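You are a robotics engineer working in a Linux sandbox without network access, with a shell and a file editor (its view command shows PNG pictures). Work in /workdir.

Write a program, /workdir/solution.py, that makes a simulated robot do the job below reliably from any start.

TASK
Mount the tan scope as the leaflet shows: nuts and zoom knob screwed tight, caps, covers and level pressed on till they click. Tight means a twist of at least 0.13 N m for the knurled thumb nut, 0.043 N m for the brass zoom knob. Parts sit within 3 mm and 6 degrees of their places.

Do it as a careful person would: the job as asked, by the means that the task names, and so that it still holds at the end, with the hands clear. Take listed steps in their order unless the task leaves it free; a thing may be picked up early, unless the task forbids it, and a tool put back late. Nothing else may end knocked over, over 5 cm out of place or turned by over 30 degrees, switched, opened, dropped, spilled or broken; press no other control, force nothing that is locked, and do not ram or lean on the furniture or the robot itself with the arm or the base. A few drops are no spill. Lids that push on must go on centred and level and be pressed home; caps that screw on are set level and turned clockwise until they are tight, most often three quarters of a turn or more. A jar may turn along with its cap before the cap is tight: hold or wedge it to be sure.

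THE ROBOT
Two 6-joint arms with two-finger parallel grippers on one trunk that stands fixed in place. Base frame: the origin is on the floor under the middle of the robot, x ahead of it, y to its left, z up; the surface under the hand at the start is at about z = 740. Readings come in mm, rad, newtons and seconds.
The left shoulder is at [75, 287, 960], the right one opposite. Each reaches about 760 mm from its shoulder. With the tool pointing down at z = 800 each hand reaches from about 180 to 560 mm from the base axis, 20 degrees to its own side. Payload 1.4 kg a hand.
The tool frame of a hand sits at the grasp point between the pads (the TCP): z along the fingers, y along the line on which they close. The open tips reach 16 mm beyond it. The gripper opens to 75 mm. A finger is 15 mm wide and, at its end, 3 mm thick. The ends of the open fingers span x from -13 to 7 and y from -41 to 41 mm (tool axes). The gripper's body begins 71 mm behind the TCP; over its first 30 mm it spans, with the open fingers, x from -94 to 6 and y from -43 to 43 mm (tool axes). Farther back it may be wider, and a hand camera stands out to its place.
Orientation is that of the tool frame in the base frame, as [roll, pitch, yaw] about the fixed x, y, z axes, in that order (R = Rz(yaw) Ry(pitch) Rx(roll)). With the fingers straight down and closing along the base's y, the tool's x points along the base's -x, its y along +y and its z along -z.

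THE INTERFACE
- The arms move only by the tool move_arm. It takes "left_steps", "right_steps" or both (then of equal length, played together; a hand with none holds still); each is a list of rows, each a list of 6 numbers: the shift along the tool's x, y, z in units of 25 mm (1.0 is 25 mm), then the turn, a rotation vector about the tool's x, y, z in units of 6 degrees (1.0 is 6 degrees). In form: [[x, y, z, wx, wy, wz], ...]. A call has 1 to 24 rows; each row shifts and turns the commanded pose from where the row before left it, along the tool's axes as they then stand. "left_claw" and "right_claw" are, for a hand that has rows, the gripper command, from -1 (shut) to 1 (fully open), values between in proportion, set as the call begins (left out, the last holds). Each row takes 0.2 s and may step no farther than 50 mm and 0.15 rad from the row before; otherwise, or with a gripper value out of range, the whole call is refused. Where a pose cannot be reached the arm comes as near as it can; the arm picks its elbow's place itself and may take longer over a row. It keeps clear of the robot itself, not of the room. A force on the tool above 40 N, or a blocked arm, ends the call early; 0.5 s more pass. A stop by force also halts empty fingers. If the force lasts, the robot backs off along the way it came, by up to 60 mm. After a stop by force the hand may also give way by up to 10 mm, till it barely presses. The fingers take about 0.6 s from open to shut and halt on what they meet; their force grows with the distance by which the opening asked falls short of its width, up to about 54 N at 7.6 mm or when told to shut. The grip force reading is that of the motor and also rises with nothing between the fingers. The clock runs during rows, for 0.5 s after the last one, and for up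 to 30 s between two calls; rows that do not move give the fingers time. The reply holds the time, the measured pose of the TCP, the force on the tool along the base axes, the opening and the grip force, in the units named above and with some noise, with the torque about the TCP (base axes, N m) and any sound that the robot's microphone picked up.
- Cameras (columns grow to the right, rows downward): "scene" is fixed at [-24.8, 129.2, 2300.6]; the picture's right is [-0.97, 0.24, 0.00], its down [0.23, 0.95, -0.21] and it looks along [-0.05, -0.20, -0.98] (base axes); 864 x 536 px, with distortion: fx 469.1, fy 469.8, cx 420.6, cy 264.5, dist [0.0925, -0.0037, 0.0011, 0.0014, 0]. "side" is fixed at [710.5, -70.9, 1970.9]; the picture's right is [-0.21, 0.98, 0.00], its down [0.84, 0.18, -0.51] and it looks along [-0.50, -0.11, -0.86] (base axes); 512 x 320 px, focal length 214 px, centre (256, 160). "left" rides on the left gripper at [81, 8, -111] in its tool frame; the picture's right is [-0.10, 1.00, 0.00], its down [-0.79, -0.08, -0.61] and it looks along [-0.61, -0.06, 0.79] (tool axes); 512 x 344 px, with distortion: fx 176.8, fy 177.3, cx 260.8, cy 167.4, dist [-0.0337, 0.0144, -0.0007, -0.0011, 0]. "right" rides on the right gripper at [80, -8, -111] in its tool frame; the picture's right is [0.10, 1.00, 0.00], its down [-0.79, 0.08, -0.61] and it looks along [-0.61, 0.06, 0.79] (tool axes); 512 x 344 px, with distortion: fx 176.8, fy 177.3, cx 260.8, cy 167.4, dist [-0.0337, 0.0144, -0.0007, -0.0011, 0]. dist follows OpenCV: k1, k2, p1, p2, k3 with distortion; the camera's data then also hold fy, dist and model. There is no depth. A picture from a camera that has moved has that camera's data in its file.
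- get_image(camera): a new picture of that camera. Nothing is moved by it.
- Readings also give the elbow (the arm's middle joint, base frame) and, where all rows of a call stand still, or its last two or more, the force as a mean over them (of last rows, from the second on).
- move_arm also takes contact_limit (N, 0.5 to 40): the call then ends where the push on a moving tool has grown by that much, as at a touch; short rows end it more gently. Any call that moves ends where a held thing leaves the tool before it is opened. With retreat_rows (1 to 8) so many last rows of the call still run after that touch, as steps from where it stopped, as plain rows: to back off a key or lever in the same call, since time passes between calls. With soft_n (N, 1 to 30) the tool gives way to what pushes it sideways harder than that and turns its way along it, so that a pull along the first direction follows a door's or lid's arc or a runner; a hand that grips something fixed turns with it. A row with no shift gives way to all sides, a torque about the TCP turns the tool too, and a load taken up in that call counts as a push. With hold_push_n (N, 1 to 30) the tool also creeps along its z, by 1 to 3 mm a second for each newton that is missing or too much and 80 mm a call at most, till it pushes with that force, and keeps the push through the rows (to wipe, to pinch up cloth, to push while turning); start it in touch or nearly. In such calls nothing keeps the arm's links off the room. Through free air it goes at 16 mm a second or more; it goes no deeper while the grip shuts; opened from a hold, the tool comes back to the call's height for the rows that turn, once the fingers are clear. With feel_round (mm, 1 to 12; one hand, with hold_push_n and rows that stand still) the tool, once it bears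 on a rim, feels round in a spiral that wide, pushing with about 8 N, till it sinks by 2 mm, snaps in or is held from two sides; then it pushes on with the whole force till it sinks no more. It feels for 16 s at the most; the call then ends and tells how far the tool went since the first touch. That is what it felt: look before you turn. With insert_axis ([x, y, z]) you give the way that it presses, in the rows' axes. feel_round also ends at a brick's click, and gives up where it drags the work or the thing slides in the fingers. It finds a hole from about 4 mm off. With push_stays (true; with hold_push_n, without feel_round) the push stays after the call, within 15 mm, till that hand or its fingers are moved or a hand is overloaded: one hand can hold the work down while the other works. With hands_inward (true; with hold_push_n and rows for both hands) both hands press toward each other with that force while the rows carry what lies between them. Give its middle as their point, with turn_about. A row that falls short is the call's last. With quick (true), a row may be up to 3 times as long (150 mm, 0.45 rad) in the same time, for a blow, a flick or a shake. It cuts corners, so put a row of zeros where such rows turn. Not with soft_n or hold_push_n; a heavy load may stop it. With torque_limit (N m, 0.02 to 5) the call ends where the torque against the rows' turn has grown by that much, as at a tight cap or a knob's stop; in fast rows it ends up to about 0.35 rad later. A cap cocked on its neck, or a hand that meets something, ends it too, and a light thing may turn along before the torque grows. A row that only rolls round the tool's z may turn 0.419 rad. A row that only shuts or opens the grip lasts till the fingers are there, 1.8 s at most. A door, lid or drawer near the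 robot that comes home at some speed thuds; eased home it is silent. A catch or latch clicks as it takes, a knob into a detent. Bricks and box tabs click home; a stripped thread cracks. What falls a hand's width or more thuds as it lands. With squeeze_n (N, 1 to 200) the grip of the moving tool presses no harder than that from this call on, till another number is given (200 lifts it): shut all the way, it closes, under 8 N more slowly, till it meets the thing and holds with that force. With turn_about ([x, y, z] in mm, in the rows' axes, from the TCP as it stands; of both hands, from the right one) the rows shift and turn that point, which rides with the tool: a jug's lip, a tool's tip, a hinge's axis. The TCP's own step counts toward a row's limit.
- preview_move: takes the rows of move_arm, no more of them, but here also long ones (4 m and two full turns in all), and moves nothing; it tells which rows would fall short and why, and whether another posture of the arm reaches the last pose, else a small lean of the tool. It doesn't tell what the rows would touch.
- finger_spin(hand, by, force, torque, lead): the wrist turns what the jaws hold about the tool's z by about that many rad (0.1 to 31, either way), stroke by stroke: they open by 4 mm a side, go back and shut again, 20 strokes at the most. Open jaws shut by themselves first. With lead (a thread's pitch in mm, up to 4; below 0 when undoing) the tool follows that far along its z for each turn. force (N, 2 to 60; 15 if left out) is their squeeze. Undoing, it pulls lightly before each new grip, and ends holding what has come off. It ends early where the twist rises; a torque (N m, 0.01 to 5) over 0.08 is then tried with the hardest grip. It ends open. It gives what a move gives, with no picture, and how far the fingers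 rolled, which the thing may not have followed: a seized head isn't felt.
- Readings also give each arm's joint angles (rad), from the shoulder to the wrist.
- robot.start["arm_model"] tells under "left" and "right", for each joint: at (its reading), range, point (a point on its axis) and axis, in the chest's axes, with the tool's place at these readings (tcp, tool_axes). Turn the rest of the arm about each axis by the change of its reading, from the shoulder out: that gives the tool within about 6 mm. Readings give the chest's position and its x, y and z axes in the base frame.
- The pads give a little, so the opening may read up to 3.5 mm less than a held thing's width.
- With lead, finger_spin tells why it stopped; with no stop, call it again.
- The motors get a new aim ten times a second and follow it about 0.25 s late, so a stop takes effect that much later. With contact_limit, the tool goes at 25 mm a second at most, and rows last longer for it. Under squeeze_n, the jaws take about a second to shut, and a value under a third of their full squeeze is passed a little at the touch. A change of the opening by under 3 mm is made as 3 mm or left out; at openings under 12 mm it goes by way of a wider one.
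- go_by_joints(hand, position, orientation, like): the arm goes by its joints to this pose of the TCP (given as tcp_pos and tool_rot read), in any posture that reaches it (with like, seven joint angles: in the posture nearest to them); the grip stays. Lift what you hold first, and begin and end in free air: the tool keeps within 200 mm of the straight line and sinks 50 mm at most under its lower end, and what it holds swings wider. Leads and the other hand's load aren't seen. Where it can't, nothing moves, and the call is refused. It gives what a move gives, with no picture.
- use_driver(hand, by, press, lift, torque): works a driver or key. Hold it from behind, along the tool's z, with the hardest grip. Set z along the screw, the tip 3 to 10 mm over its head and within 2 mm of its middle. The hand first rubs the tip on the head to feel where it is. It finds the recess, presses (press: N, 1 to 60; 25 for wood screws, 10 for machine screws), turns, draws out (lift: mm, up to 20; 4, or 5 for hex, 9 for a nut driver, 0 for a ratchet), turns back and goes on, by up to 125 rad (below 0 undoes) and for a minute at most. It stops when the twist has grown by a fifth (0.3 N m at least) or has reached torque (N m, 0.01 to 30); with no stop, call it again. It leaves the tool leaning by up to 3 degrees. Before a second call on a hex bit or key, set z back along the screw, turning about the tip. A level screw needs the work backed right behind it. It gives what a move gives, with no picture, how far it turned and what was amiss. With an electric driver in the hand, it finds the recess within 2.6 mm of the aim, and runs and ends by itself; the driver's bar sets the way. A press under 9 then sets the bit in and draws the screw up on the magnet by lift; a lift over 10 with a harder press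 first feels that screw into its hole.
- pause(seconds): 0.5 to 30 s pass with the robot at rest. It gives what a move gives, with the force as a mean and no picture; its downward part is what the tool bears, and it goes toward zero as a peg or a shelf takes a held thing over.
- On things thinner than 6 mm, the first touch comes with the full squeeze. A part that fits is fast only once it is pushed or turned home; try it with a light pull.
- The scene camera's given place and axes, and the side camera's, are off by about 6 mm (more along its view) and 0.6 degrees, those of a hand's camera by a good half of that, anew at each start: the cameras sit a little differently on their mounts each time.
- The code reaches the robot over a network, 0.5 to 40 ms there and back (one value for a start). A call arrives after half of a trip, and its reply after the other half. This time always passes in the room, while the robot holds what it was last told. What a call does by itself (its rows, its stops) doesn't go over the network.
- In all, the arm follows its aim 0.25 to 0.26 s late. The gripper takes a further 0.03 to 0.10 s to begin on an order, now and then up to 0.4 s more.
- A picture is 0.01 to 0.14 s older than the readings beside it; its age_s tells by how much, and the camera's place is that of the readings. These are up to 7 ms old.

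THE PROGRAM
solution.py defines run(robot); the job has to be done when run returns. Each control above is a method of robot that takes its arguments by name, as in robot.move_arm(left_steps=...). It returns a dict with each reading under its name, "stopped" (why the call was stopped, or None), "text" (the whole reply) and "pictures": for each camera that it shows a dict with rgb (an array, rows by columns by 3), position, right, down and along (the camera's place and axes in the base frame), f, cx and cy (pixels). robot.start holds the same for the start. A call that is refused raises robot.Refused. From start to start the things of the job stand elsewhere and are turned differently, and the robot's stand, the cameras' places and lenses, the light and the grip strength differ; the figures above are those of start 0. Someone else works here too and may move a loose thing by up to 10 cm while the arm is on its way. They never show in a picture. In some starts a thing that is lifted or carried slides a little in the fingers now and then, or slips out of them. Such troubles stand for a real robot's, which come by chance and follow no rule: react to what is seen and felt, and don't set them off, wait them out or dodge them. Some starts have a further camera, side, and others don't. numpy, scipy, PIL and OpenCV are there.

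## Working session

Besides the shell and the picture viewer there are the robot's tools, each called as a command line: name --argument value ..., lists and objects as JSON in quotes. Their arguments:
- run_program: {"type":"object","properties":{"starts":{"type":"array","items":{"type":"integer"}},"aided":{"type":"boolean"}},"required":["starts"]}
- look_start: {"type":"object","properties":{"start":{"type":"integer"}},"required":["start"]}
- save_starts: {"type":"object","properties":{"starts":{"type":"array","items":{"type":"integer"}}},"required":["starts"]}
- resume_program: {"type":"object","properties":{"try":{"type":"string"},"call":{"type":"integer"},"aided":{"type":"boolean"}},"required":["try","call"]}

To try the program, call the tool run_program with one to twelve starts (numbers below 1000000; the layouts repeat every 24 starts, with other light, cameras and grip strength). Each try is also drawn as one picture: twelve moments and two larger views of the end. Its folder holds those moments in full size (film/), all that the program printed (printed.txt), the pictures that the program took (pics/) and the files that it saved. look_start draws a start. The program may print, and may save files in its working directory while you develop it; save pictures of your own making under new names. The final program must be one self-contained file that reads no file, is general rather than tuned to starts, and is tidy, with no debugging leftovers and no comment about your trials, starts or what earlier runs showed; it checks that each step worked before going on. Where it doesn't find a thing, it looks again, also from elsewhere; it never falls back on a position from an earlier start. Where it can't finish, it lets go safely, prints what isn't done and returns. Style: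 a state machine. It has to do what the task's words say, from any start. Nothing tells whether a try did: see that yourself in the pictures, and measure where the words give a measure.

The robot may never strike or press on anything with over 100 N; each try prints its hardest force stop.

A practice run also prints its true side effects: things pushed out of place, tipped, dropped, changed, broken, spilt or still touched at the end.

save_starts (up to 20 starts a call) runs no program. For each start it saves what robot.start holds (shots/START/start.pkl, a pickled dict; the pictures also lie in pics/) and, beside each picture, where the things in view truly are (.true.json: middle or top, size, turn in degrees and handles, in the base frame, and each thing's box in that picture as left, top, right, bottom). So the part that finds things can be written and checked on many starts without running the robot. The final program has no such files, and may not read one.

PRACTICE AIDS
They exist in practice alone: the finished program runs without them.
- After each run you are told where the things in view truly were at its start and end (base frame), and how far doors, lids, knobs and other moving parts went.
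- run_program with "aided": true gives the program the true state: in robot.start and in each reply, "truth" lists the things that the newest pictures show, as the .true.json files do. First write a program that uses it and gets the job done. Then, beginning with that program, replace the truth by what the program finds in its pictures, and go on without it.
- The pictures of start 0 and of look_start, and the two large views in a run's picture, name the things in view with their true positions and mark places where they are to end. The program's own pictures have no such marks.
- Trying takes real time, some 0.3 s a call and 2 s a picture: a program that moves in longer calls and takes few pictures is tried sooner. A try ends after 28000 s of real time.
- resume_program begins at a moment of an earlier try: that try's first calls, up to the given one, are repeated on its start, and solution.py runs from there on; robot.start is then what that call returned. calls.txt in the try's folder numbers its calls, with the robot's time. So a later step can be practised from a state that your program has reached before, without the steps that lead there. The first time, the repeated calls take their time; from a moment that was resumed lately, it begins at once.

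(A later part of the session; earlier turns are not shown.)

```bash
cd /workdir; cat > dev/all.py <<'EOF'
import glob
for _f in sorted(glob.glob('/workdir/src/[a-z]_*.py'))+['/workdir/dev/harness.py']: exec(compile(open(_f).read(),_f,'exec'))
EOF
wc -l src/*; cat dev/wrap.py; cat dev/mk.sh; cat dev/sub.py
```

```text
   109 src/a_geom.py
   229 src/b_mesh.py
   163 src/c_shapes.py
   376 src/d_vision.py
   105 src/e_kinematics.py
   160 src/f_belief.py
   178 src/g_arm.py
   212 src/h_world.py
   272 src/i_search.py
   432 src/j_plan.py
   101 src/k_kit.py
   284 src/l_skills.py
   462 src/m_job.py
  3083 total
# dev wrapper: logs everything the job does
RESUME=None
def HOOK(j): pass
def sid(): return int(os.getcwd().split('start')[-1].split('_')[0])
CTX={}
def truth_near(w,part):
    rec=w.arms[0].robot; T=rec.truth or []
    B=[t for t in T if t['name']=='green work board']
    if B: CTX['B']=np.array([*B[0]['centre'][:2],752.]); CTX['Byaw']=B[0]['yaw']
    if 'B' not in CTX or not T: return ''
    c=apply(w.on_board(part),part.mesh.centre)
    ts=sorted([t for t in T if TN.get(t['name'])==part.kind or part.kind=='jig' and 'jig' in t['name']],key=lambda t:norm(np.array(t['centre'])-CTX['B']-c))
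    return 'bel %s'%c.round(1)+(' true %s y%d t%d'%((np.array(ts[0]['centre'])-CTX['B']).astype(int),ts[0]['yaw'],ts[0]['tilt']) if ts else '')
def wrap(cls,name,after=None,before=None):
    f=getattr(cls,name) if cls else globals()[name]
    @functools.wraps(f)
    def g(*a,**k):
        b=before(*a,**k) if before else None; t=time.process_time(); r=f(*a,**k)
        if after: after(r,b,time.process_time()-t,*a,**k)
        return r
    if cls: setattr(cls,name,g)
    else: globals()[name]=g
def a_look(view,T0,dt,w,arm,watch=(),picture=None):
    n=arm.robot.n
    log('   look',n,arm.side,tw(twist_between(T0,inverse(w.board.pose)@arm.tool)),fitstr(view.fits),'jig',tw(twist_between(pose(),w.jig.local)),'%.1fs'%dt)
    if arm.held: log('    held',tw(twist_between(inverse(CTX['job'].move.grip.local),arm.held.local)),truth_near(w,arm.held))
    open(f'v_{n:04d}_{arm.side}.pkl','wb').write(dumps(([(b.kind,inverse(arm.camera.pose)@b.pose) for b in w.bodies()],[a.hand.opening for a in w.arms],arm.gain)))
wrap(World,'look',a_look,lambda w,arm,*a,**k:inverse(w.board.pose)@arm.tool)
def a_send(r,b,dt,arm,rows,opening=None,**k):
    extra=[l for l in arm.robot.last['text'].split('\n') if l and not l.startswith(('left','right','time_s','chest','stopped','stops so far'))]
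    if arm.stopped or extra: log('   !',arm.robot.n,arm.side,(arm.stopped or '')[:110],extra)
    if opening is not None and len(rows)<3: log('   fingers',arm.robot.n,opening,'->',arm.hand.opening,arm.robot.last[arm.side+'_gripper_force'])
wrap(Arm,'send',a_send)
def force(arm): return np.array(arm.robot.last[arm.side+'_contact_force'])
def a_settle(r,n,dt,arm,tool,*a): log('   settle %.1f in %d'%(r,arm.robot.n-n),'trim',tw(arm.trim))
wrap(Arm,'settle',a_settle,lambda arm,*a:arm.robot.n)
def a_cmd(r,b,dt,d,h,f=0):
    e=twist_between(d.tool(h),d.arm.tool)
    log('   cmd',d.arm.robot.n,'h %.1f f %d'%(h,f),'off',d.offset.round(1),'rot',(e[3:]/DEG).round(1),'F',(force(d.arm)@d.host.pose[:3,:3]@d.axes).round(0),truth_near(d.world,d.part))
wrap(Descent,'command',a_cmd)
wrap(Descent,'enter',lambda r,b,dt,d,step,drop:log('  ENTER',step.name,r,'aim',b,'h %.1f'%d.height),lambda d,*a:d.offset_at(d.line)[:2].round(1))
def a_stroke(r,b,dt,t,firm,look): log('   stroke',t.arm.robot.n,'firm' if firm else '','stop' if r[0] else '','%.0f'%r[1],'sum %.2f'%(t.turned/360),'off',tw(twist_between(t.tool(t.yaw),t.arm.tool)),truth_near(t.world,t.part))
wrap(Turning,'stroke',a_stroke)
wrap(Turning,'__init__',lambda r,b,dt,t,*a:log('  turning',t.arm.side,t.first,t.last,'lean %.0f'%angle_between(t.grip.local[:3,2],-Z),'%.1fs'%dt))
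def sg(s): return '%s %s tilt %.0f q%.2f s%.2f m%.0f%s'%(s.kind,apply(s.local,SHAPES[s.kind].centre).round(),angle_between(s.local[:3,2],Z),s.quality,s.share,s.merit,'*'*int(s.convincing))
def a_judge(r,b,dt,s,*a):
    if CTX.get('conf'): log('    judge',sg(s))
wrap(Sighting,'__init__',a_judge)
def a_conf(r,b,dt,w,view,part): CTX['conf']=0; log('  confirm',part.kind,r,part.found,truth_near(w,part),'%.1fs'%dt)
wrap(None,'confirm',a_conf,lambda *a:CTX.update(conf=1))
def a_disc(r,parts,dt,w,views):
    log('  discover',len(views),r,[p.kind for p in parts if not p.found],'%.1fs'%dt,'|',audit(w,alltruth(sid())) if len(parts)>11 else [truth_near(w,p) for p in parts if p.found])
wrap(None,'discover',a_disc,lambda w,v:w.missing())
def a_vant(r,b,dt,w,arms,pts,*a,**k): log('   vantage',r and (r[0].side,r[1][:3,3].round(),r[1][:3,2]),'%.1fs'%dt)
wrap(None,'vantage',a_vant)
def a_bp(r,b,dt,w,arm,*a): log('  brace_pose',arm.side,None if r is None else (apply(inverse(w.jig.pose),r[:3,3]).round(),r[:3,2],r[:3,0]),'%.1fs'%dt)
wrap(None,'brace_pose',a_bp)
def a_bear(r,b,dt,br): log('  braced',tw(twist_between(br.tool(0),br.arm.tool)),'F',force(br.arm))
wrap(Brace,'bear_down',a_bear)
def a_route(r,b,dt,w,arm,*a):
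    if dt>1: log('   route %.1fs'%dt,len(r))
wrap(None,'route',a_route)
def a_choose(r,b,dt,j):
    if r.__name__=='approach':
        m=j.move; log('  plan',j.part.kind,j.world.on_board(j.part)[:3,3].round(),m.arm.side,type(m.site).__name__,'cost %.1f (%.1f %.1f %.1f)'%(m.cost,m.grip.cost,m.take.cost,m.leave.cost),'w',m.grip.width,'take z,x',m.take.tool[:3,2],m.take.tool[:3,0],'leave',m.leave.tool[:3,2],m.leave.tool[:3,0],'%.1fs'%dt)
wrap(Job,'choose',a_choose)
def a_rel(r,b,dt,j):
    p=j.part; log('  released',p.kind,truth_near(j.world,p))
wrap(Job,'release',a_rel)
def a_isat(r,b,dt,j,p,frame): log('  is_at',p.kind,r,apply(inverse(frame),p.pose[:3,3]).round(1),'%.1f'%p.mesh.turn_between(p.pose,frame))
wrap(Job,'is_at',a_isat)
def a_tight(r,b,dt,j):
    s=j.todo[0]; p=j.mounted[s]; log('  tightened',apply(inverse(j.seat_of(s)),p.pose[:3,3]).round(1),truth_near(j.world,p))
wrap(Job,'tighten',a_tight)
def state_logger(name):
    f=getattr(Job,name)
    @functools.wraps(f)
    def g(j):
        CTX['state']=name; rec=j.robot; log('STATE',name,j.todo[0].name if j.todo else '-','call',rec.n,'t %.0f'%rec.t,'cpu %.0f'%time.process_time())
        if name in('choose','carry','tighten','assist','insert','inspect','search','recover'): save(j,name)
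        try: return f(j)
        except Exception as e:
            log('TROUBLE' if isinstance(e,Trouble) else 'CRASH '+traceback.format_exc(),name,e); raise
    setattr(Job,name,g)
for _n in 'find_board search choose approach grasp set_aside carry assist insert release tighten inspect recover finish'.split():
    if hasattr(Job,_n): state_logger(_n)
class _P(_P):
    def persistent_id(s,o):
        if isinstance(o,Step): return ('step',STEPS.index(o))
        if isinstance(o,Rec): return ('rec',)
        if isinstance(o,(Mesh,)): return next((('mesh',k) for k,m in SHAPES.items() if m is o),None)
        return super().persistent_id(o)
    def reducer_override(s,o):
        if isinstance(o,Site):
            d=dict(vars(o)); d['leasts']={}; d['stances']={}; return (object.__new__,(type(o),),d)
        return NotImplemented
class _U(_U):
    def persistent_load(s,p):
        if isinstance(p,str): return globals()[p]
        return STEPS[p[1]] if p[0]=='step' else SHAPES[p[1]] if p[0]=='mesh' else CTX.get('rec')
def save(j,name): open(f'ck_{j.robot.n:04d}_{name}.pkl','wb').write(dumps(j))
def load_ck(run,n):
    f=sorted(glob.glob(f'/workdir/runs/{run}/ck_{n:04d}_*.pkl'))[0]
    return loads(open(f,'rb').read()),f.split(f'ck_{n:04d}_')[1][:-4]
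def run(robot):
    if RESUME:
        CTX['rec']=rec=Rec(robot,RESUME[1]); rec.last=robot.start; j,state=load_ck(*RESUME); CTX['job']=j
        _s=getattr(j,HOOK(j) or state); Job.find_board=lambda self:_s; j.run()
    else:
        rec=Rec(robot); CTX['job']=j=Job(rec); j.run()
    log('END',[s.name for s in j.todo],'t %.0f'%rec.t,'calls',rec.n,'cpu %.0f'%time.process_time())
    log('RSS',__import__('resource').getrusage(0).ru_maxrss//1024)
#!/bin/bash
# mk.sh experiment.py : build solution.py from src + harness + experiment
cd /workdir; cat src/?_*.py dev/harness.py "$@" > solution.py; python3 -c "import ast;ast.parse(open('/workdir/solution.py').read())"
def sub(f,a,b,n=1):
    f='/workdir/'+f; s=open(f).read(); assert s.count(a)==n,(f,a,s.count(a)); open(f,'w').write(s.replace(a,b))
```

```bash
cd /workdir; cat src/l_skills.py
```

```text
# ---------------------------------------------------------------------------
# Working in touch: guiding a part home, holding the work, and screwing a part down
# ---------------------------------------------------------------------------

# Offsets to try, one after the other, when a part lands on the rim of its seat.
SPIRAL = [rot(Z, 137.5 * k)[:2, 0] * 0.8 * math.sqrt(k) for k in range(1, 15)]
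NUDGED = spreads((0.5, 0.5, 0), (0, 0, 0.25))


class Descent:
    """Takes the part in a hand straight down to a frame that is fixed to a host; above 'entry' it
    is in free air. The hand keeps to one line, which is drawn anew only by 'aim' and 'stay'."""

    def __init__(self, world, arm, host, frame, up, entry):
        self.world, self.arm, self.part, self.host, self.entry = world, arm, arm.held, host, entry
        self.rest = inverse(host.pose) @ frame
        self.axes = host.pose[:3, :3].T @ align(Z, up)
        self.eyes, self.twist = [arm], 0.0
        self.aim(np.zeros(2))

    def aim(self, aside):
        self.line = shifted(self.rest, self.axes[:, :2] @ aside) @ inverse(self.part.local)

    def stay(self):
        self.line, self.twist = inverse(self.host.pose) @ self.arm.tool, 0.0

    def offset_at(self, tool):
        """Where the part is, sideways and up from its rest, for a tool pose in the host's frame."""
        return (apply(tool, self.part.local[:3, 3]) - self.rest[:3, 3]) @ self.axes

    @property
    def offset(self):
        return self.offset_at(inverse(self.host.pose) @ self.arm.tool)

    @property
    def height(self):
        return self.offset[2]

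    def tool(self, height):
        twist = self.rest @ pose(rotation=rot(Z, -self.twist)) @ inverse(self.rest)
        return self.host.pose @ twist @ shifted(self.line, self.axes[:, 2] * (height - self.offset_at(self.line)[2]))

    def look(self):
        """Looks with each camera that is at hand."""
        if not self.arm.grips():
            raise Trouble("the %s slipped out" % self.part.kind)
        views = [self.world.look(arm, [self.host]) for arm in self.eyes]
        if self.world.seems_reversed(self.arm, views[0].picture, self.part):
            self.part.local = self.part.local @ UPSIDE_DOWN
            raise Trouble("the %s is held the wrong way round" % self.part.kind)

    def hover(self, height, aside=np.zeros(2)):
        """Holds the part at a height and looks, till the pictures agree; False if it doesn't get there."""
        self.aim(aside)
        for _ in range(4):
            self.arm.settle(self.tool(height), 1.2)
            self.look()
            self.aim(aside)
            if self.arm.miss(self.tool(height)) < 1.5:
                break
        return self.arm.settle(self.tool(height), 0.6, 5) < 4

    def command(self, height, force=0.0):
        up = self.host.pose[:3, :3] @ self.axes[:, 2]
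        self.arm.drive([self.arm.command_for(self.tool(height), -force * up)], step=4)
        if not self.arm.grips():
            raise Trouble("the %s slipped out" % self.part.kind)
        if self.arm.fell_short:
            raise Trouble("the %s arm has no room" % self.arm.side)

    def slide(self, goal):
        """Moves the part up or down by small steps; False if it is held back."""
        start = self.height
        for target in np.linspace(start, goal, math.ceil(abs(goal - start) / 2.5) + 1)[1:]:
            self.command(target)
            if abs(self.height - target) > 5:
                return False
            if min(self.height, target) > self.entry + 1.5:
                self.arm.trim += 0.5 * twist_between(self.arm.tool, self.tool(target))
        return True

    def push(self, force):
        self.command(max(self.height - 1, -2), force)

    def relax(self):
        """Takes the strain out of the arm, and leaves the part just touching."""
        self.line = shifted(self.line, self.axes[:, :2] @ (self.offset - self.offset_at(self.line))[:2])
        self.command(self.height - 1)
        self.arm.hand.loosen(PLAY)
        self.world.jig.loosen(NUDGED)

    def withdraw(self):
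        """Lifts the part straight up from wherever it has got to; False if it doesn't come free."""
        self.stay()
        return self.slide(max(self.entry + 5, self.height + 9)) or self.height > self.entry

    def last_sound(self):
        return (["none"] + re.findall("snap|click|pop", " ".join(self.world.heard)))[-1]

    def clicked(self):
        return self.last_sound() in ("snap", "click")

    def came_undone(self):
        return self.last_sound() == "pop"

    def press(self):
        """Pushes ever harder, till the part clicks or the work gives way; whether it is home. After
        a click the push stays till the fingers are open, as a hand that eases off may prise the part loose."""
        self.world.jig.loosen(NUDGED)
        for force in range(7, 32, 3):
            self.push(force)
            if self.clicked():
                return True
            if self.height < -3.7 - 0.25 * force:
                break
        for share in (2 / 3, 1 / 3, 0):
            self.push(3 + share * (force - 3))
        return self.clicked() or not self.came_undone() and self.is_fast()

    def screw_in(self, degrees):
        for self.twist in np.linspace(0, degrees, 4)[1:]:
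            self.command(self.height - 3)

    def is_fast(self):
        """Whether the part resists a light pull; if it doesn't, it is drawn out."""
        if self.slide(self.height + 12):
            return False
        self.relax()
        return True

    def lower(self, step, drop):
        """Lowers the part as far as it goes under a light push."""
        self.slide(drop if step.falls else drop - 7)
        if self.height > step.inside - 2 and not self.clicked():
            self.push(5)
        if not (step.snaps and (self.clicked() or self.height < 3)):
            self.relax()
            self.look()

    def tap_round(self):
        """From the rim, taps round in a spiral; whether the part has sunk."""
        rim = self.height
        for aside in SPIRAL:
            self.aim(aside)
            self.command(rim + 4.5)
            self.command(rim - 6)
            if self.height < rim - 2.7:
                return True
        return False

    def enter(self, step, drop):
        """One attempt to put a step's part on; after a miss it is lifted clear again."""
        self.world.heard.clear()
        self.lower(step, drop)
        play = step.play
        if max(step.inside, step.entry - 5) <= self.height < step.entry + 3 and self.tap_round():
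            self.lower(step, drop)
            play += 1.7
        inside = drop - 5 < self.height < step.inside and norm(self.offset[:2]) < play
        if step.snaps and (inside or self.clicked() or self.height < 3):
            inside = self.press()
        elif inside and step.twist:
            self.screw_in(step.twist)
            inside = self.is_fast()
        if not inside:
            self.withdraw()
        return inside


class Brace:
    """The free hand's shut fingertips bear down on the work, so that it can neither slide nor tip."""

    def __init__(self, world, arm, tool):
        self.world, self.arm, self.touch = world, arm, inverse(world.jig.pose) @ tool

    def tool(self, height):
        return shifted(self.world.jig.pose @ self.touch, height * Z)

    def bear_down(self):
        arm = self.arm
        for height in (16, 7):
            self.world.look(arm)
            arm.settle(self.tool(height), 1.5, 3)
        for height, force in ((0, 0), (-1, 5), (-1, 10), (-1, 15)):
            arm.drive([arm.command_for(self.tool(height), -force * Z)], step=4)
            off = arm.tool[:3, 3] - self.tool(0)[:3, 3]
            if abs(off[2]) > 5 + force / 2 or norm(off[:2]) > 10:
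                raise Trouble("the %s hand finds no hold on the work" % arm.side)

    def lift(self):
        self.arm.drive([self.arm.command_for(self.tool(height)) for height in (0, 5, BACK_OFF)], step=5)


class Turning:
    """Screws a part down stroke by stroke, with the fingertips round its head."""

    def __init__(self, world, part, host, step):
        self.world, self.part, self.host, self.seat, self.thread = world, part, host, step.seat, step.thread
        self.turned = 360 * (self.thread.loose - np.clip(self.height, 0, self.thread.loose)) / PITCH
        clearance = Clearance(world, [part])
        options = [self.longest_stroke(clearance, arm, lean, depth)
                   for arm in world.arms for lean in (0, 10, -10, 20, -20, 30, -30) for depth in (7.2, 5.5)]
        _, self.arm, self.grip, self.first, self.last = max(options, key=lambda option: option[0])
        if self.first - self.last < 40:
            raise Trouble("no room to turn the %s" % part.kind)
        self.yaw = (self.first + self.last) / 2

    @property
    def height(self):
        return apply(inverse(self.host.pose @ self.seat), self.part.pose[:3, 3])[2]

    def longest_stroke(self, clearance, arm, lean, depth):
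        """A merit, the arm, the grip, and the first and last yaw of a clockwise stroke.
        The fingertips reach 'depth' below the top of the part when it is home."""
        grip = grip_at((0, 0, self.thread.top - depth + 5.7), Y, rot(Y, lean) @ -Z, self.thread.width, 9, play=8)
        tools = self.host.pose @ self.seat @ pose(np.zeros((36, 3)), spun(Z, np.arange(0, 360, 10) * DEG)) @ grip.local
        reach = np.maximum(reach_cost(arm, tools), reach_cost(arm, tools + pose(BACK_OFF * Z) - pose()) / 2)
        usable = (reach < 1.5) & (crowding(arm, tools, grip.opening) < 1.8)
        good = [free and clearance.of_hand(grip.hulls, tool) > 2 for free, tool in zip(usable, tools)]
        count, start = max((len(list(itertools.takewhile(bool, np.roll(good, -start)))), start) for start in range(36))
        spare = max(count - 21, 0) / 2
        merit = min(count, 21) - abs(lean) / 4 + spare / 4 + depth
        return merit, arm, grip, 10 * (start + count - 1 - spare), 10 * (start + spare)

    def tool(self, yaw, above=0.0):
        return self.host.pose @ self.seat @ pose((0, 0, above), rot(Z, yaw)) @ self.grip.local

    def swing(self, yaw, pace, **options):
        """Rolls the hand about the part, 'pace' degrees a row; False if the twist stopped it."""
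        shares = np.linspace(0, 1, min(math.ceil(abs(yaw - self.yaw) / pace) + 2, 24) + 1)[1:]
        yaws = self.yaw + (yaw - self.yaw) * (shares / 2 + (1 - np.cos(np.pi * shares)) / 4)
        arrived = self.arm.drive([self.arm.command_for(self.tool(between)) for between in yaws], **options)
        middle = (self.yaw + yaw) / 2
        self.yaw = middle + twist_between(self.tool(middle), self.arm.tool)[5] / DEG
        if self.arm.fell_short:
            raise Trouble("the %s arm has no room for its stroke" % self.arm.side)
        return arrived

    def look(self):
        self.world.jig.loosen(1.5 * NUDGED)
        self.world.look(self.arm, [self.host])

    def stroke(self, firm, look):
        """Takes a new grip and turns. Gives whether the twist ended it, and how far it went."""
        arm, middle = self.arm, (self.first + self.last) / 2
        start, end = (middle + 20, middle - 20) if firm else (self.first, self.last)
        self.swing(start, 20, quick=True)
        if look:
            self.look()
        if arm.settle(self.tool(start), 1.5, 3) > 5:
            raise Trouble("the fingers can't get round the %s" % self.part.kind)
        width = arm.fingers(0, squeeze_n=200 if firm else 12)
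        if abs(width - self.thread.width + 0.7) > 3:
            self.part.found = width > 4
            raise Trouble("the fingers missed the %s" % self.part.kind)
        self.yaw = start
        if firm:
            stopped = not self.swing(end, 2, torque_limit=self.thread.firm)
        else:
            stopped = not self.swing(end, 15, torque_limit=self.thread.snug, quick=True)
        arm.fingers(self.grip.opening)
        self.turned += start - self.yaw
        self.part.local = self.seat @ pose((0, 0, max(self.thread.loose - PITCH * self.turned / 360, 0)))
        return stopped, start - self.yaw

    def tighten(self):
        """Runs the part down with a light grip, then makes firm strokes till two of them hardly turn it."""
        expected = 360 * self.thread.loose / PITCH
        firm, short_strokes = False, 0
        for count in itertools.count(1):
            stopped, gain = self.stroke(firm, count % 4 == 0 or firm and not short_strokes)
            short_strokes = short_strokes + 1 if firm and stopped and gain < 15 else 0
            if short_strokes == 2:
                break
            if self.turned > 2.2 * expected or count > 120:
                raise Trouble("the %s doesn't get tight" % self.part.kind)
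            firm = stopped or not firm and self.turned > 1.2 * expected
        self.arm.glide(self.tool(self.yaw, BACK_OFF), 8)
        self.part.loosen(spreads((0.3, 0.3, 2), 0.5))
        self.look()
        if self.turned < 0.75 * expected and self.height > 1.5:
            raise Trouble("the %s stopped short of its seat" % self.part.kind)
```

```bash
cd /workdir; cat src/m_job.py
```

```text
# ---------------------------------------------------------------------------
# The job
# ---------------------------------------------------------------------------

# Places in the board's frame to look at.
OVERVIEWS = [(x, y, 0) for y in (230, -230) for x in (-70, 110)]
CLOSE_VIEWS = [(x, y, 0) for y in (-370, -80, 80, 370) for x in (170, 20, -130)]
MOST_TROUBLES = 10


class Job:
    """The state machine: each state is a method that gives the next one."""

    def __init__(self, robot):
        self.robot, self.world = robot, World(robot)
        self.todo, self.mounted = list(STEPS), {}
        self.views, self.found_again, self.cleared, self.layings = [], [], [], []
        self.arm = self.world.arms[0]
        self.part = self.move = self.descent = self.drop = self.brace = None
        self.troubles = self.inspections = 0

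    def run(self):
        state = self.find_board
        while state and self.troubles < MOST_TROUBLES + 6:
            try:
                state = state()
            except (Trouble, self.robot.Refused) as trouble:
                print("Trouble:", trouble)
                self.troubles += 1
                self.arm.mishaps.append(self.arm.tool)
                state = self.recover if self.troubles < MOST_TROUBLES + 3 else self.finish
        for step in self.todo:
            print("Not done:", step.name)

    # Helpers

    @property
    def helper(self):
        return self.world.other(self.arm)

    def host_of(self, step):
        return self.world.jig if step.host == "jig" else self.world.part(step.host)

    def seat_of(self, step):
        """Where a step's part is to go, once its host has been mounted."""
        before = [other for other in self.todo if other.kind == step.host]
        return (self.seat_of(before[0]) if before else self.host_of(step).pose) @ step.seat

    def to_come(self, steps):
        """The shapes and poses that some steps will add to the work."""
        return [(SHAPES[step.kind], self.seat_of(step)) for step in steps]

    def loose_parts(self):
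        return [part for part in self.world.parts if part.found and part not in self.mounted.values()]

    def ways(self, part):
        return [(arm, grip) for arm in self.world.arms for grip in grips_of(part.kind)]

    def sweep(self, arm, tool, opening=None):
        try:
            path = route(self.world, arm, tool, arm.hand.opening if opening is None else opening)
            if len(path) > 1 and not arm.sweep(path, opening=opening):
                raise Trouble("the %s arm was stopped on its way" % arm.side)
        except Trouble:
            if not arm.held or arm.grips():
                arm.mishaps.append(tool)
            raise

    def park(self, arm):
        tool = pose((270, 450 * arm.sign, 1010), hand_axes(20 * arm.sign, 10))
        try:
            if arm.miss(tool) > 50:
                self.sweep(arm, tool)
        except Trouble:
            self.retreat(arm)
            self.sweep(arm, tool)

    def travel(self, arm, tool, opening=None):
        """Parks the other arm and takes this one to a pose."""
        self.arm = arm
        self.park(self.helper)
        self.sweep(arm, tool, opening)

    def retreat(self, arm):
        """Draws an empty hand back along its fingers, or else upward."""
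        ways = [arm.tool @ pose((0, 0, -BACK_OFF)), shifted(arm.tool, BACK_OFF * Z)]
        costs = reach_cost(arm, np.array(ways)) + crowding(arm, np.array(ways), arm.hand.opening)
        arm.glide(ways[int(np.isinf(costs[0]))], 8)

    def dismiss_helper(self):
        if self.brace:
            self.brace.lift()
        self.brace = None
        self.park(self.helper)

    def view_of(self, points, distance, watch=(), across=None):
        """A view of some points, as a list: it is empty where no hand can get there."""
        found = vantage(self.world, self.world.arms, points, distance, watch, across)
        if not found:
            return []
        self.travel(*found, WIDEST)
        return [self.world.look(self.arm, watch)]

    def view_of_place(self, place, distance):
        return self.view_of(apply(self.world.board.pose, [place]) + 10 * Z, distance)

    def sight_of(self, arm, part):
        return unit(apply(part.pose, part.mesh.centre) - arm.camera.pose[:3, 3])

    def grip_tool(self, back):
        take = self.move.take
        frame = self.part.mesh.nearest_spin(self.part.pose, take.frame)
        return frame @ inverse(take.frame) @ take.tool @ pose((0, 0, -back))

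    def held_grip(self):
        """The planned grip, with the part as it really sits in the fingers."""
        grip = self.move.grip
        return Grip(inverse(self.part.local), grip.point, grip.width, play=grip.opening - grip.width)

    def leave_part(self, host, local, spread):
        self.arm.part_with()
        self.descent = None
        self.part.set(host, local, spread)
        self.retreat(self.arm)

    def lose(self, part):
        part.hand_to(self.world.board)
        part.found = False
        self.mounted = {step: other for step, other in self.mounted.items() if other is not part}

    def is_at(self, part, frame):
        return norm(part.pose[:3, 3] - frame[:3, 3]) < 2.4 and part.mesh.turn_between(part.pose, frame) < 5

    # Finding things

    def find_board(self):
        world = self.world
        pictures = [Picture(self.robot.start["pictures"][arm.side]) for arm in world.arms]
        for lean in (0, 15, -15, 0):
            if world.locate_board(pictures):
                for arm, picture in zip(world.arms, pictures):
                    world.look(arm, picture=picture)
                return self.search
            for arm in world.arms:
                lookout = pose((300, 190 * arm.sign, 1080), hand_axes(0, lean))
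                arm.sweep(joint_path([arm.links.joints, arm.joints_for(lookout)]))
            pictures = [arm.picture() for arm in world.arms]
        print("The work board is nowhere to be seen.")
        return None

    def searches(self):
        """Ever more views: of a lost part's place from two sides, of the whole board, and of it from close by."""
        world, views, self.views = self.world, self.views, []
        lost = [part for part in world.missing() if part.parent]
        if len(lost) == 1:
            marks = marks_of(lost[0].mesh, lost[0].pose)
            marks[:, 2] -= max(marks[:, 2].min() - world.board.pose[2, 3] - 10, 0) * (lost[0].kind != "scope")
            views += self.view_of(marks, 230)
            views += self.view_of(marks, 230, across=unit(marks.mean(0) - self.arm.camera.pose[:3, 3]))
            if self.troubles < 3:
                yield views
        views = views[-2:] + [view for place in OVERVIEWS for view in self.view_of_place(place, 280)]
        yield views
        close = []
        for place in CLOSE_VIEWS:
            close = close[-1:] + self.view_of_place(place, 220)
            yield close + sorted(views, key=lambda view: norm(inverse(view.eye)[:3, 3] - place))[:2]

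    def search(self):
        world = self.world
        before = {part: world.on_board(part) for part in world.missing() if part.parent}
        if not any(discover(world, views) for views in self.searches()):
            print("Not found:", ", ".join(part.kind for part in world.missing()))
            self.troubles += 3
        self.found_again = [part for part, local in before.items()
                            if part.found and norm(world.on_board(part)[:3, 3] - local[:3, 3]) < 6]
        return self.choose

    # Planning

    def choose(self):
        if self.troubles >= MOST_TROUBLES:
            return self.finish
        if not self.todo:
            return self.inspect
        step = self.todo[0]
        if step in self.mounted:
            return self.tighten
        if not any(part.kind == step.kind for part in self.loose_parts()):
            return self.search
        plan = step.kind == "scope" and self.plan_clearing() or self.plan_step(step)
        if not plan:
            for part in self.loose_parts():
                part.found = part.kind != step.kind
            raise Trouble("no way to take the %s to its place" % step.kind)
        self.part, self.move = plan
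        return self.approach

    def stops_for(self, part):
        """Free places for a part that the finished work leaves free too."""
        steps = [step for step in self.todo if step.kind in {"scope", "big cover", "small cover"} - {part.kind}]
        to_come = [] if part.kind == "scope" else self.to_come(steps)
        return free_sites(self.world, part, Clearance(self.world, [part], to_come))

    def plan_step(self, step):
        """A part and a move for a step. One that lies awkwardly is first laid down somewhere better."""
        plan, bound = None, 30.0
        parts = [part for part in self.loose_parts() if part.kind == step.kind]
        seats = {part: Seat(Clearance(self.world, [part]), step, self.seat_of(step)) for part in parts}
        for layings, bearable in enumerate((0, 16 if step.kind == "scope" else 9, 29)):
            for part, seat in seats.items():
                if bound > bearable and self.layings.count(part) + layings < 7:
                    source, stops = Source(seat.clearance, part, askew=layings > 0), layings and self.stops_for(part)
                    limit = bound if plan else 30 + 10 * layings
                    move = plan_moves(self.ways(part), source, seat, limit, stops or (), layings)
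                    if move:
                        plan, bound = (part, move), move.cost
        return plan

    def plan_clearing(self):
        """A part and a move for it, if it would be hard to get at when its turn comes."""
        world, scope = self.world, self.world.part("scope")
        for part in self.loose_parts():
            if part is not scope and part not in self.cleared + self.layings:
                own = next(step for step in self.todo if step.kind == part.kind)
                later = Clearance(world, [part, scope], self.to_come(self.todo[:self.todo.index(own)]))
                ways, source = self.ways(part), Source(Clearance(world, [part]), part, askew=True)
                cost = least_cost(ways, Source(later, part, askew=True), 30)
                if cost > 6 and least_cost(ways, source, 30) < cost - 3:
                    move = plan_moves(ways, source, Seat(later, own, self.seat_of(own)), 35, self.stops_for(part), 1)
                    if move:
                        return part, move
                self.cleared.append(part)
        return None

    # Taking a part

    def approach(self):
        world, part, arm = self.world, self.part, self.move.arm
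        planned = world.on_board(part)
        self.travel(arm, self.grip_tool(BACK_OFF), self.move.grip.opening)
        view = world.look(arm, [part])
        there, self.found_again = part in self.found_again or confirm(world, view, part), []
        now = world.on_board(part)
        if there and norm(now[:3, 3] - planned[:3, 3]) < 4 and part.mesh.turn_between(now, planned) < 9:
            return self.grasp
        self.troubles += 0.5
        if there:
            return self.choose
        self.views, part.found = [view], False
        return self.search

    def grasp(self):
        world, part, arm, grip = self.world, self.part, self.arm, self.move.grip
        arm.settle(self.grip_tool(13), 3, 2)
        world.look(arm, [part])
        arm.glide(self.grip_tool(0), 6)
        if arm.miss(self.grip_tool(0)) > 6 or arm.settle(self.grip_tool(0)) > 4:
            part.found = False
            raise Trouble("the fingers can't get round the %s" % part.kind)
        if not -4 < arm.fingers(0, squeeze_n=200) - grip.width < 2.5:
            part.found = False
            raise Trouble("the fingers missed the %s" % part.kind)
        arm.pick_up(part, grip)
        self.draw_off(self.todo[0])
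        arm.glide(shifted(arm.tool, BACK_OFF * Z), 8)
        if not arm.grips():
            raise Trouble("the %s slipped out" % part.kind)
        world.look(arm)
        return self.carry if isinstance(self.move.site, Seat) else self.set_aside

    def draw_off(self, step):
        """A part that has been taken where it sits loose on its seat is first drawn straight off it."""
        seat, part = self.seat_of(step), self.part
        if (step.snaps or step.thread) and part.kind == step.kind and norm(part.pose[:3, 3] - seat[:3, 3]) < step.entry:
            self.descent = Descent(self.world, self.arm, self.host_of(step), seat, seat[:3, 2], step.entry)
            if not self.descent.withdraw():
                raise Trouble("the %s is stuck" % step.name)
            self.descent = None

    def resting_place(self):
        """Where to lay the held part: as planned, or on another free spot, or else as it hangs in the hand."""
        world, part, move, grip = self.world, self.part, self.move, self.held_grip()
        mounting = isinstance(move.site, Seat)
        stance = not mounting and move.site.stance(self.arm, grip)
        if not stance:
            stances = [site.stance(self.arm, grip) for site in self.stops_for(part)]
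            stance = min(filter(None, stances), key=lambda stance: stance.cost, default=None)
        if stance:
            return stance.frame
        frame = (move.take if mounting else move.leave).tool @ part.local
        points = apply(inverse(world.board.pose) @ frame, part.mesh.cloud)
        return shifted(frame, Z * max((world.floors(points) - points[:, 2]).max(), 0))

    def set_aside(self):
        world, part, arm = self.world, self.part, self.arm
        descent = Descent(world, arm, world.board, self.resting_place(), Z, 15 if part.kind == "scope" else 3)
        self.travel(arm, descent.tool(BACK_OFF))
        self.descent = descent
        descent.look()
        descent.hover(descent.entry + 7)
        descent.slide(-8)
        descent.relax()
        arm.fingers(self.move.grip.opening)
        self.leave_part(world.board, descent.rest, LYING)
        self.layings.append(part)
        view = world.look(arm, [part])
        if confirm(world, view, part):
            return self.choose
        self.views, part.found = [view], False
        return self.search

    # Mounting it

    def carry(self):
        world, arm, step = self.world, self.arm, self.todo[0]
        seat = self.seat_of(step)
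        site = Seat(Clearance(world, [self.part]), step, seat)
        stance = site.stance(arm, self.held_grip())
        if not stance:
            if travel_between(self.part.local, inverse(self.move.grip.local)) > 15 or arm.mishaps:
                return self.set_aside
            site, stance = self.move.site, self.move.leave
        self.drop = site.drop_of(stance)
        frame = self.part.mesh.nearest_spin(seat, stance.frame)
        descent = Descent(world, arm, self.host_of(step), frame, seat[:3, 2], step.entry)
        self.travel(arm, descent.tool(step.entry + 15))
        self.descent = descent
        descent.look()
        return self.assist

    def assist(self):
        """The free hand holds the work down where it could slide, and else watches from another side."""
        world, step, helper = self.world, self.todo[0], self.helper
        home = self.descent.tool(self.drop)
        others = [self.arm.balls_at(tool, self.move.grip.opening) for tool in [home] + self.move.site.passages(home)]
        for _ in range(3):
            try:
                tool = step.braces and brace_pose(world, helper, apply(world.jig.pose, step.braces), others)
                if isinstance(tool, np.ndarray):
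                    self.sweep(helper, shifted(tool, BACK_OFF * Z), 0)
                    self.brace = Brace(world, helper, tool)
                    self.brace.bear_down()
                    break
                seated = (self.part.mesh, home @ self.part.local)
                found = vantage(world, [helper], marks_of(*seated), 210, [self.part],
                                self.sight_of(self.arm, self.part), others, [seated])
                if found:
                    self.sweep(*found, WIDEST)
                    self.descent.eyes.append(helper)
                break
            except Trouble as trouble:
                print("Trouble:", trouble)
                helper.mishaps.append(helper.tool)
                self.dismiss_helper()
        return self.insert

    def insert(self):
        step, descent = self.todo[0], self.descent
        for aim in [np.zeros(2)] * 2 + SPIRAL[1:5]:
            if not descent.hover(step.entry + 5, 0.38 * step.play * aim):
                raise Trouble("the %s can't be brought over its place" % step.name)
            if descent.enter(step, self.drop):
                return self.release
        raise Trouble("the %s doesn't go on" % step.name)

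    def release(self):
        """Lets go. A part that hasn't been felt to hold has to be seen in its place."""
        step, part, descent = self.todo[0], self.part, self.descent
        host, local = descent.host, descent.rest @ pose((0, 0, self.drop if step.thread else 0))
        self.arm.fingers(self.move.grip.opening)
        self.leave_part(host, local, spreads(1.5, 2.5))
        views = [self.world.look(arm, [part]) for arm in descent.eyes]
        self.dismiss_helper()
        if step.snaps or step.twist:
            in_place = not descent.came_undone()
        else:
            if not any(view.fits[part].good for view in views):
                views += self.view_of(marks_of(part.mesh, part.pose), 200, [part])
            in_place = any(view.fits[part].good for view in views) and self.is_at(part, host.pose @ local)
        if not in_place:
            self.views = views[-1:]
            self.lose(part)
            raise Trouble("the %s doesn't sit right" % step.name)
        self.mounted[step] = part
        if step.kind != "scope":
            part.set(host, local, spreads(0.5, 1))
        return self.tighten if step.thread else self.next_step

    def tighten(self):
        world, step = self.world, self.todo[0]
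        self.part = self.mounted[step]
        turning = Turning(world, self.part, self.host_of(step), step)
        arm = turning.arm
        self.travel(arm, turning.tool(turning.yaw, BACK_OFF), turning.grip.opening)
        world.look(arm)
        arm.settle(turning.tool(turning.yaw, 18), 3, 2)
        world.look(arm)
        arm.glide(turning.tool(turning.yaw), 6)
        arm.settle(turning.tool(turning.yaw))
        turning.tighten()
        return self.next_step

    def next_step(self):
        self.todo.pop(0)
        self.troubles = 0
        for arm in self.world.arms:
            arm.mishaps.clear()
        return self.choose

    # Ending, and mending

    def inspect(self):
        """Looks the work over from both ends. A part that has come off is put on again."""
        self.inspections += 1
        views = []
        for end in (1, -1):
            marks = apply(self.world.jig.pose, [(0, 60 * end, 100), (0, 150 * end, 90)])
            views += self.view_of(marks, 220, list(self.mounted.values()))
        for step, part in list(self.mounted.items()):
            fits = [view.fits[part] for view in views if view.fits[part].amount > 40]
            if step.snaps and fits and max(fit.share for fit in fits) < 0.15:
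                self.lose(part)
                self.todo.append(step)
            elif not self.is_at(part, self.seat_of(step)):
                print("Seems out of place:", step.name)
        return self.choose if self.todo and self.inspections < 3 else self.finish

    def recover(self):
        """Gets the hands clear, and goes on from what can be seen and felt."""
        world, arm, descent = self.world, self.arm, self.descent
        self.descent = None
        if arm.held and arm.grips() and (not descent or descent.withdraw()):
            self.dismiss_helper()
            return self.set_aside
        if arm.held:
            # What falls may knock other parts about.
            for part in [part for part in self.loose_parts() if part is arm.held or arm.held.kind == "scope"]:
                self.lose(part)
            arm.part_with()
        for part in world.missing():
            if part.parent:
                self.lose(part)
        arm.command = arm.links.reading
        arm.fingers(min(arm.hand.opening + 12, WIDEST))
        self.retreat(arm)
        world.look(arm)
        self.dismiss_helper()
        return self.search if world.missing() and self.troubles < MOST_TROUBLES else self.choose

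    def finish(self):
        """Sets down whatever is still held, and parks both arms."""
        if self.arm.held:
            self.arm.glide(shifted(self.arm.tool, Z * (TABLE_TOP - self.arm.tool[2, 3])), contact_limit=8)
            self.arm.fingers(self.move.grip.opening)
            self.leave_part(self.world.board, self.world.on_board(self.part), PROPPED)
        self.dismiss_helper()
        self.park(self.arm)


def run(robot):
    Job(robot).run()
```

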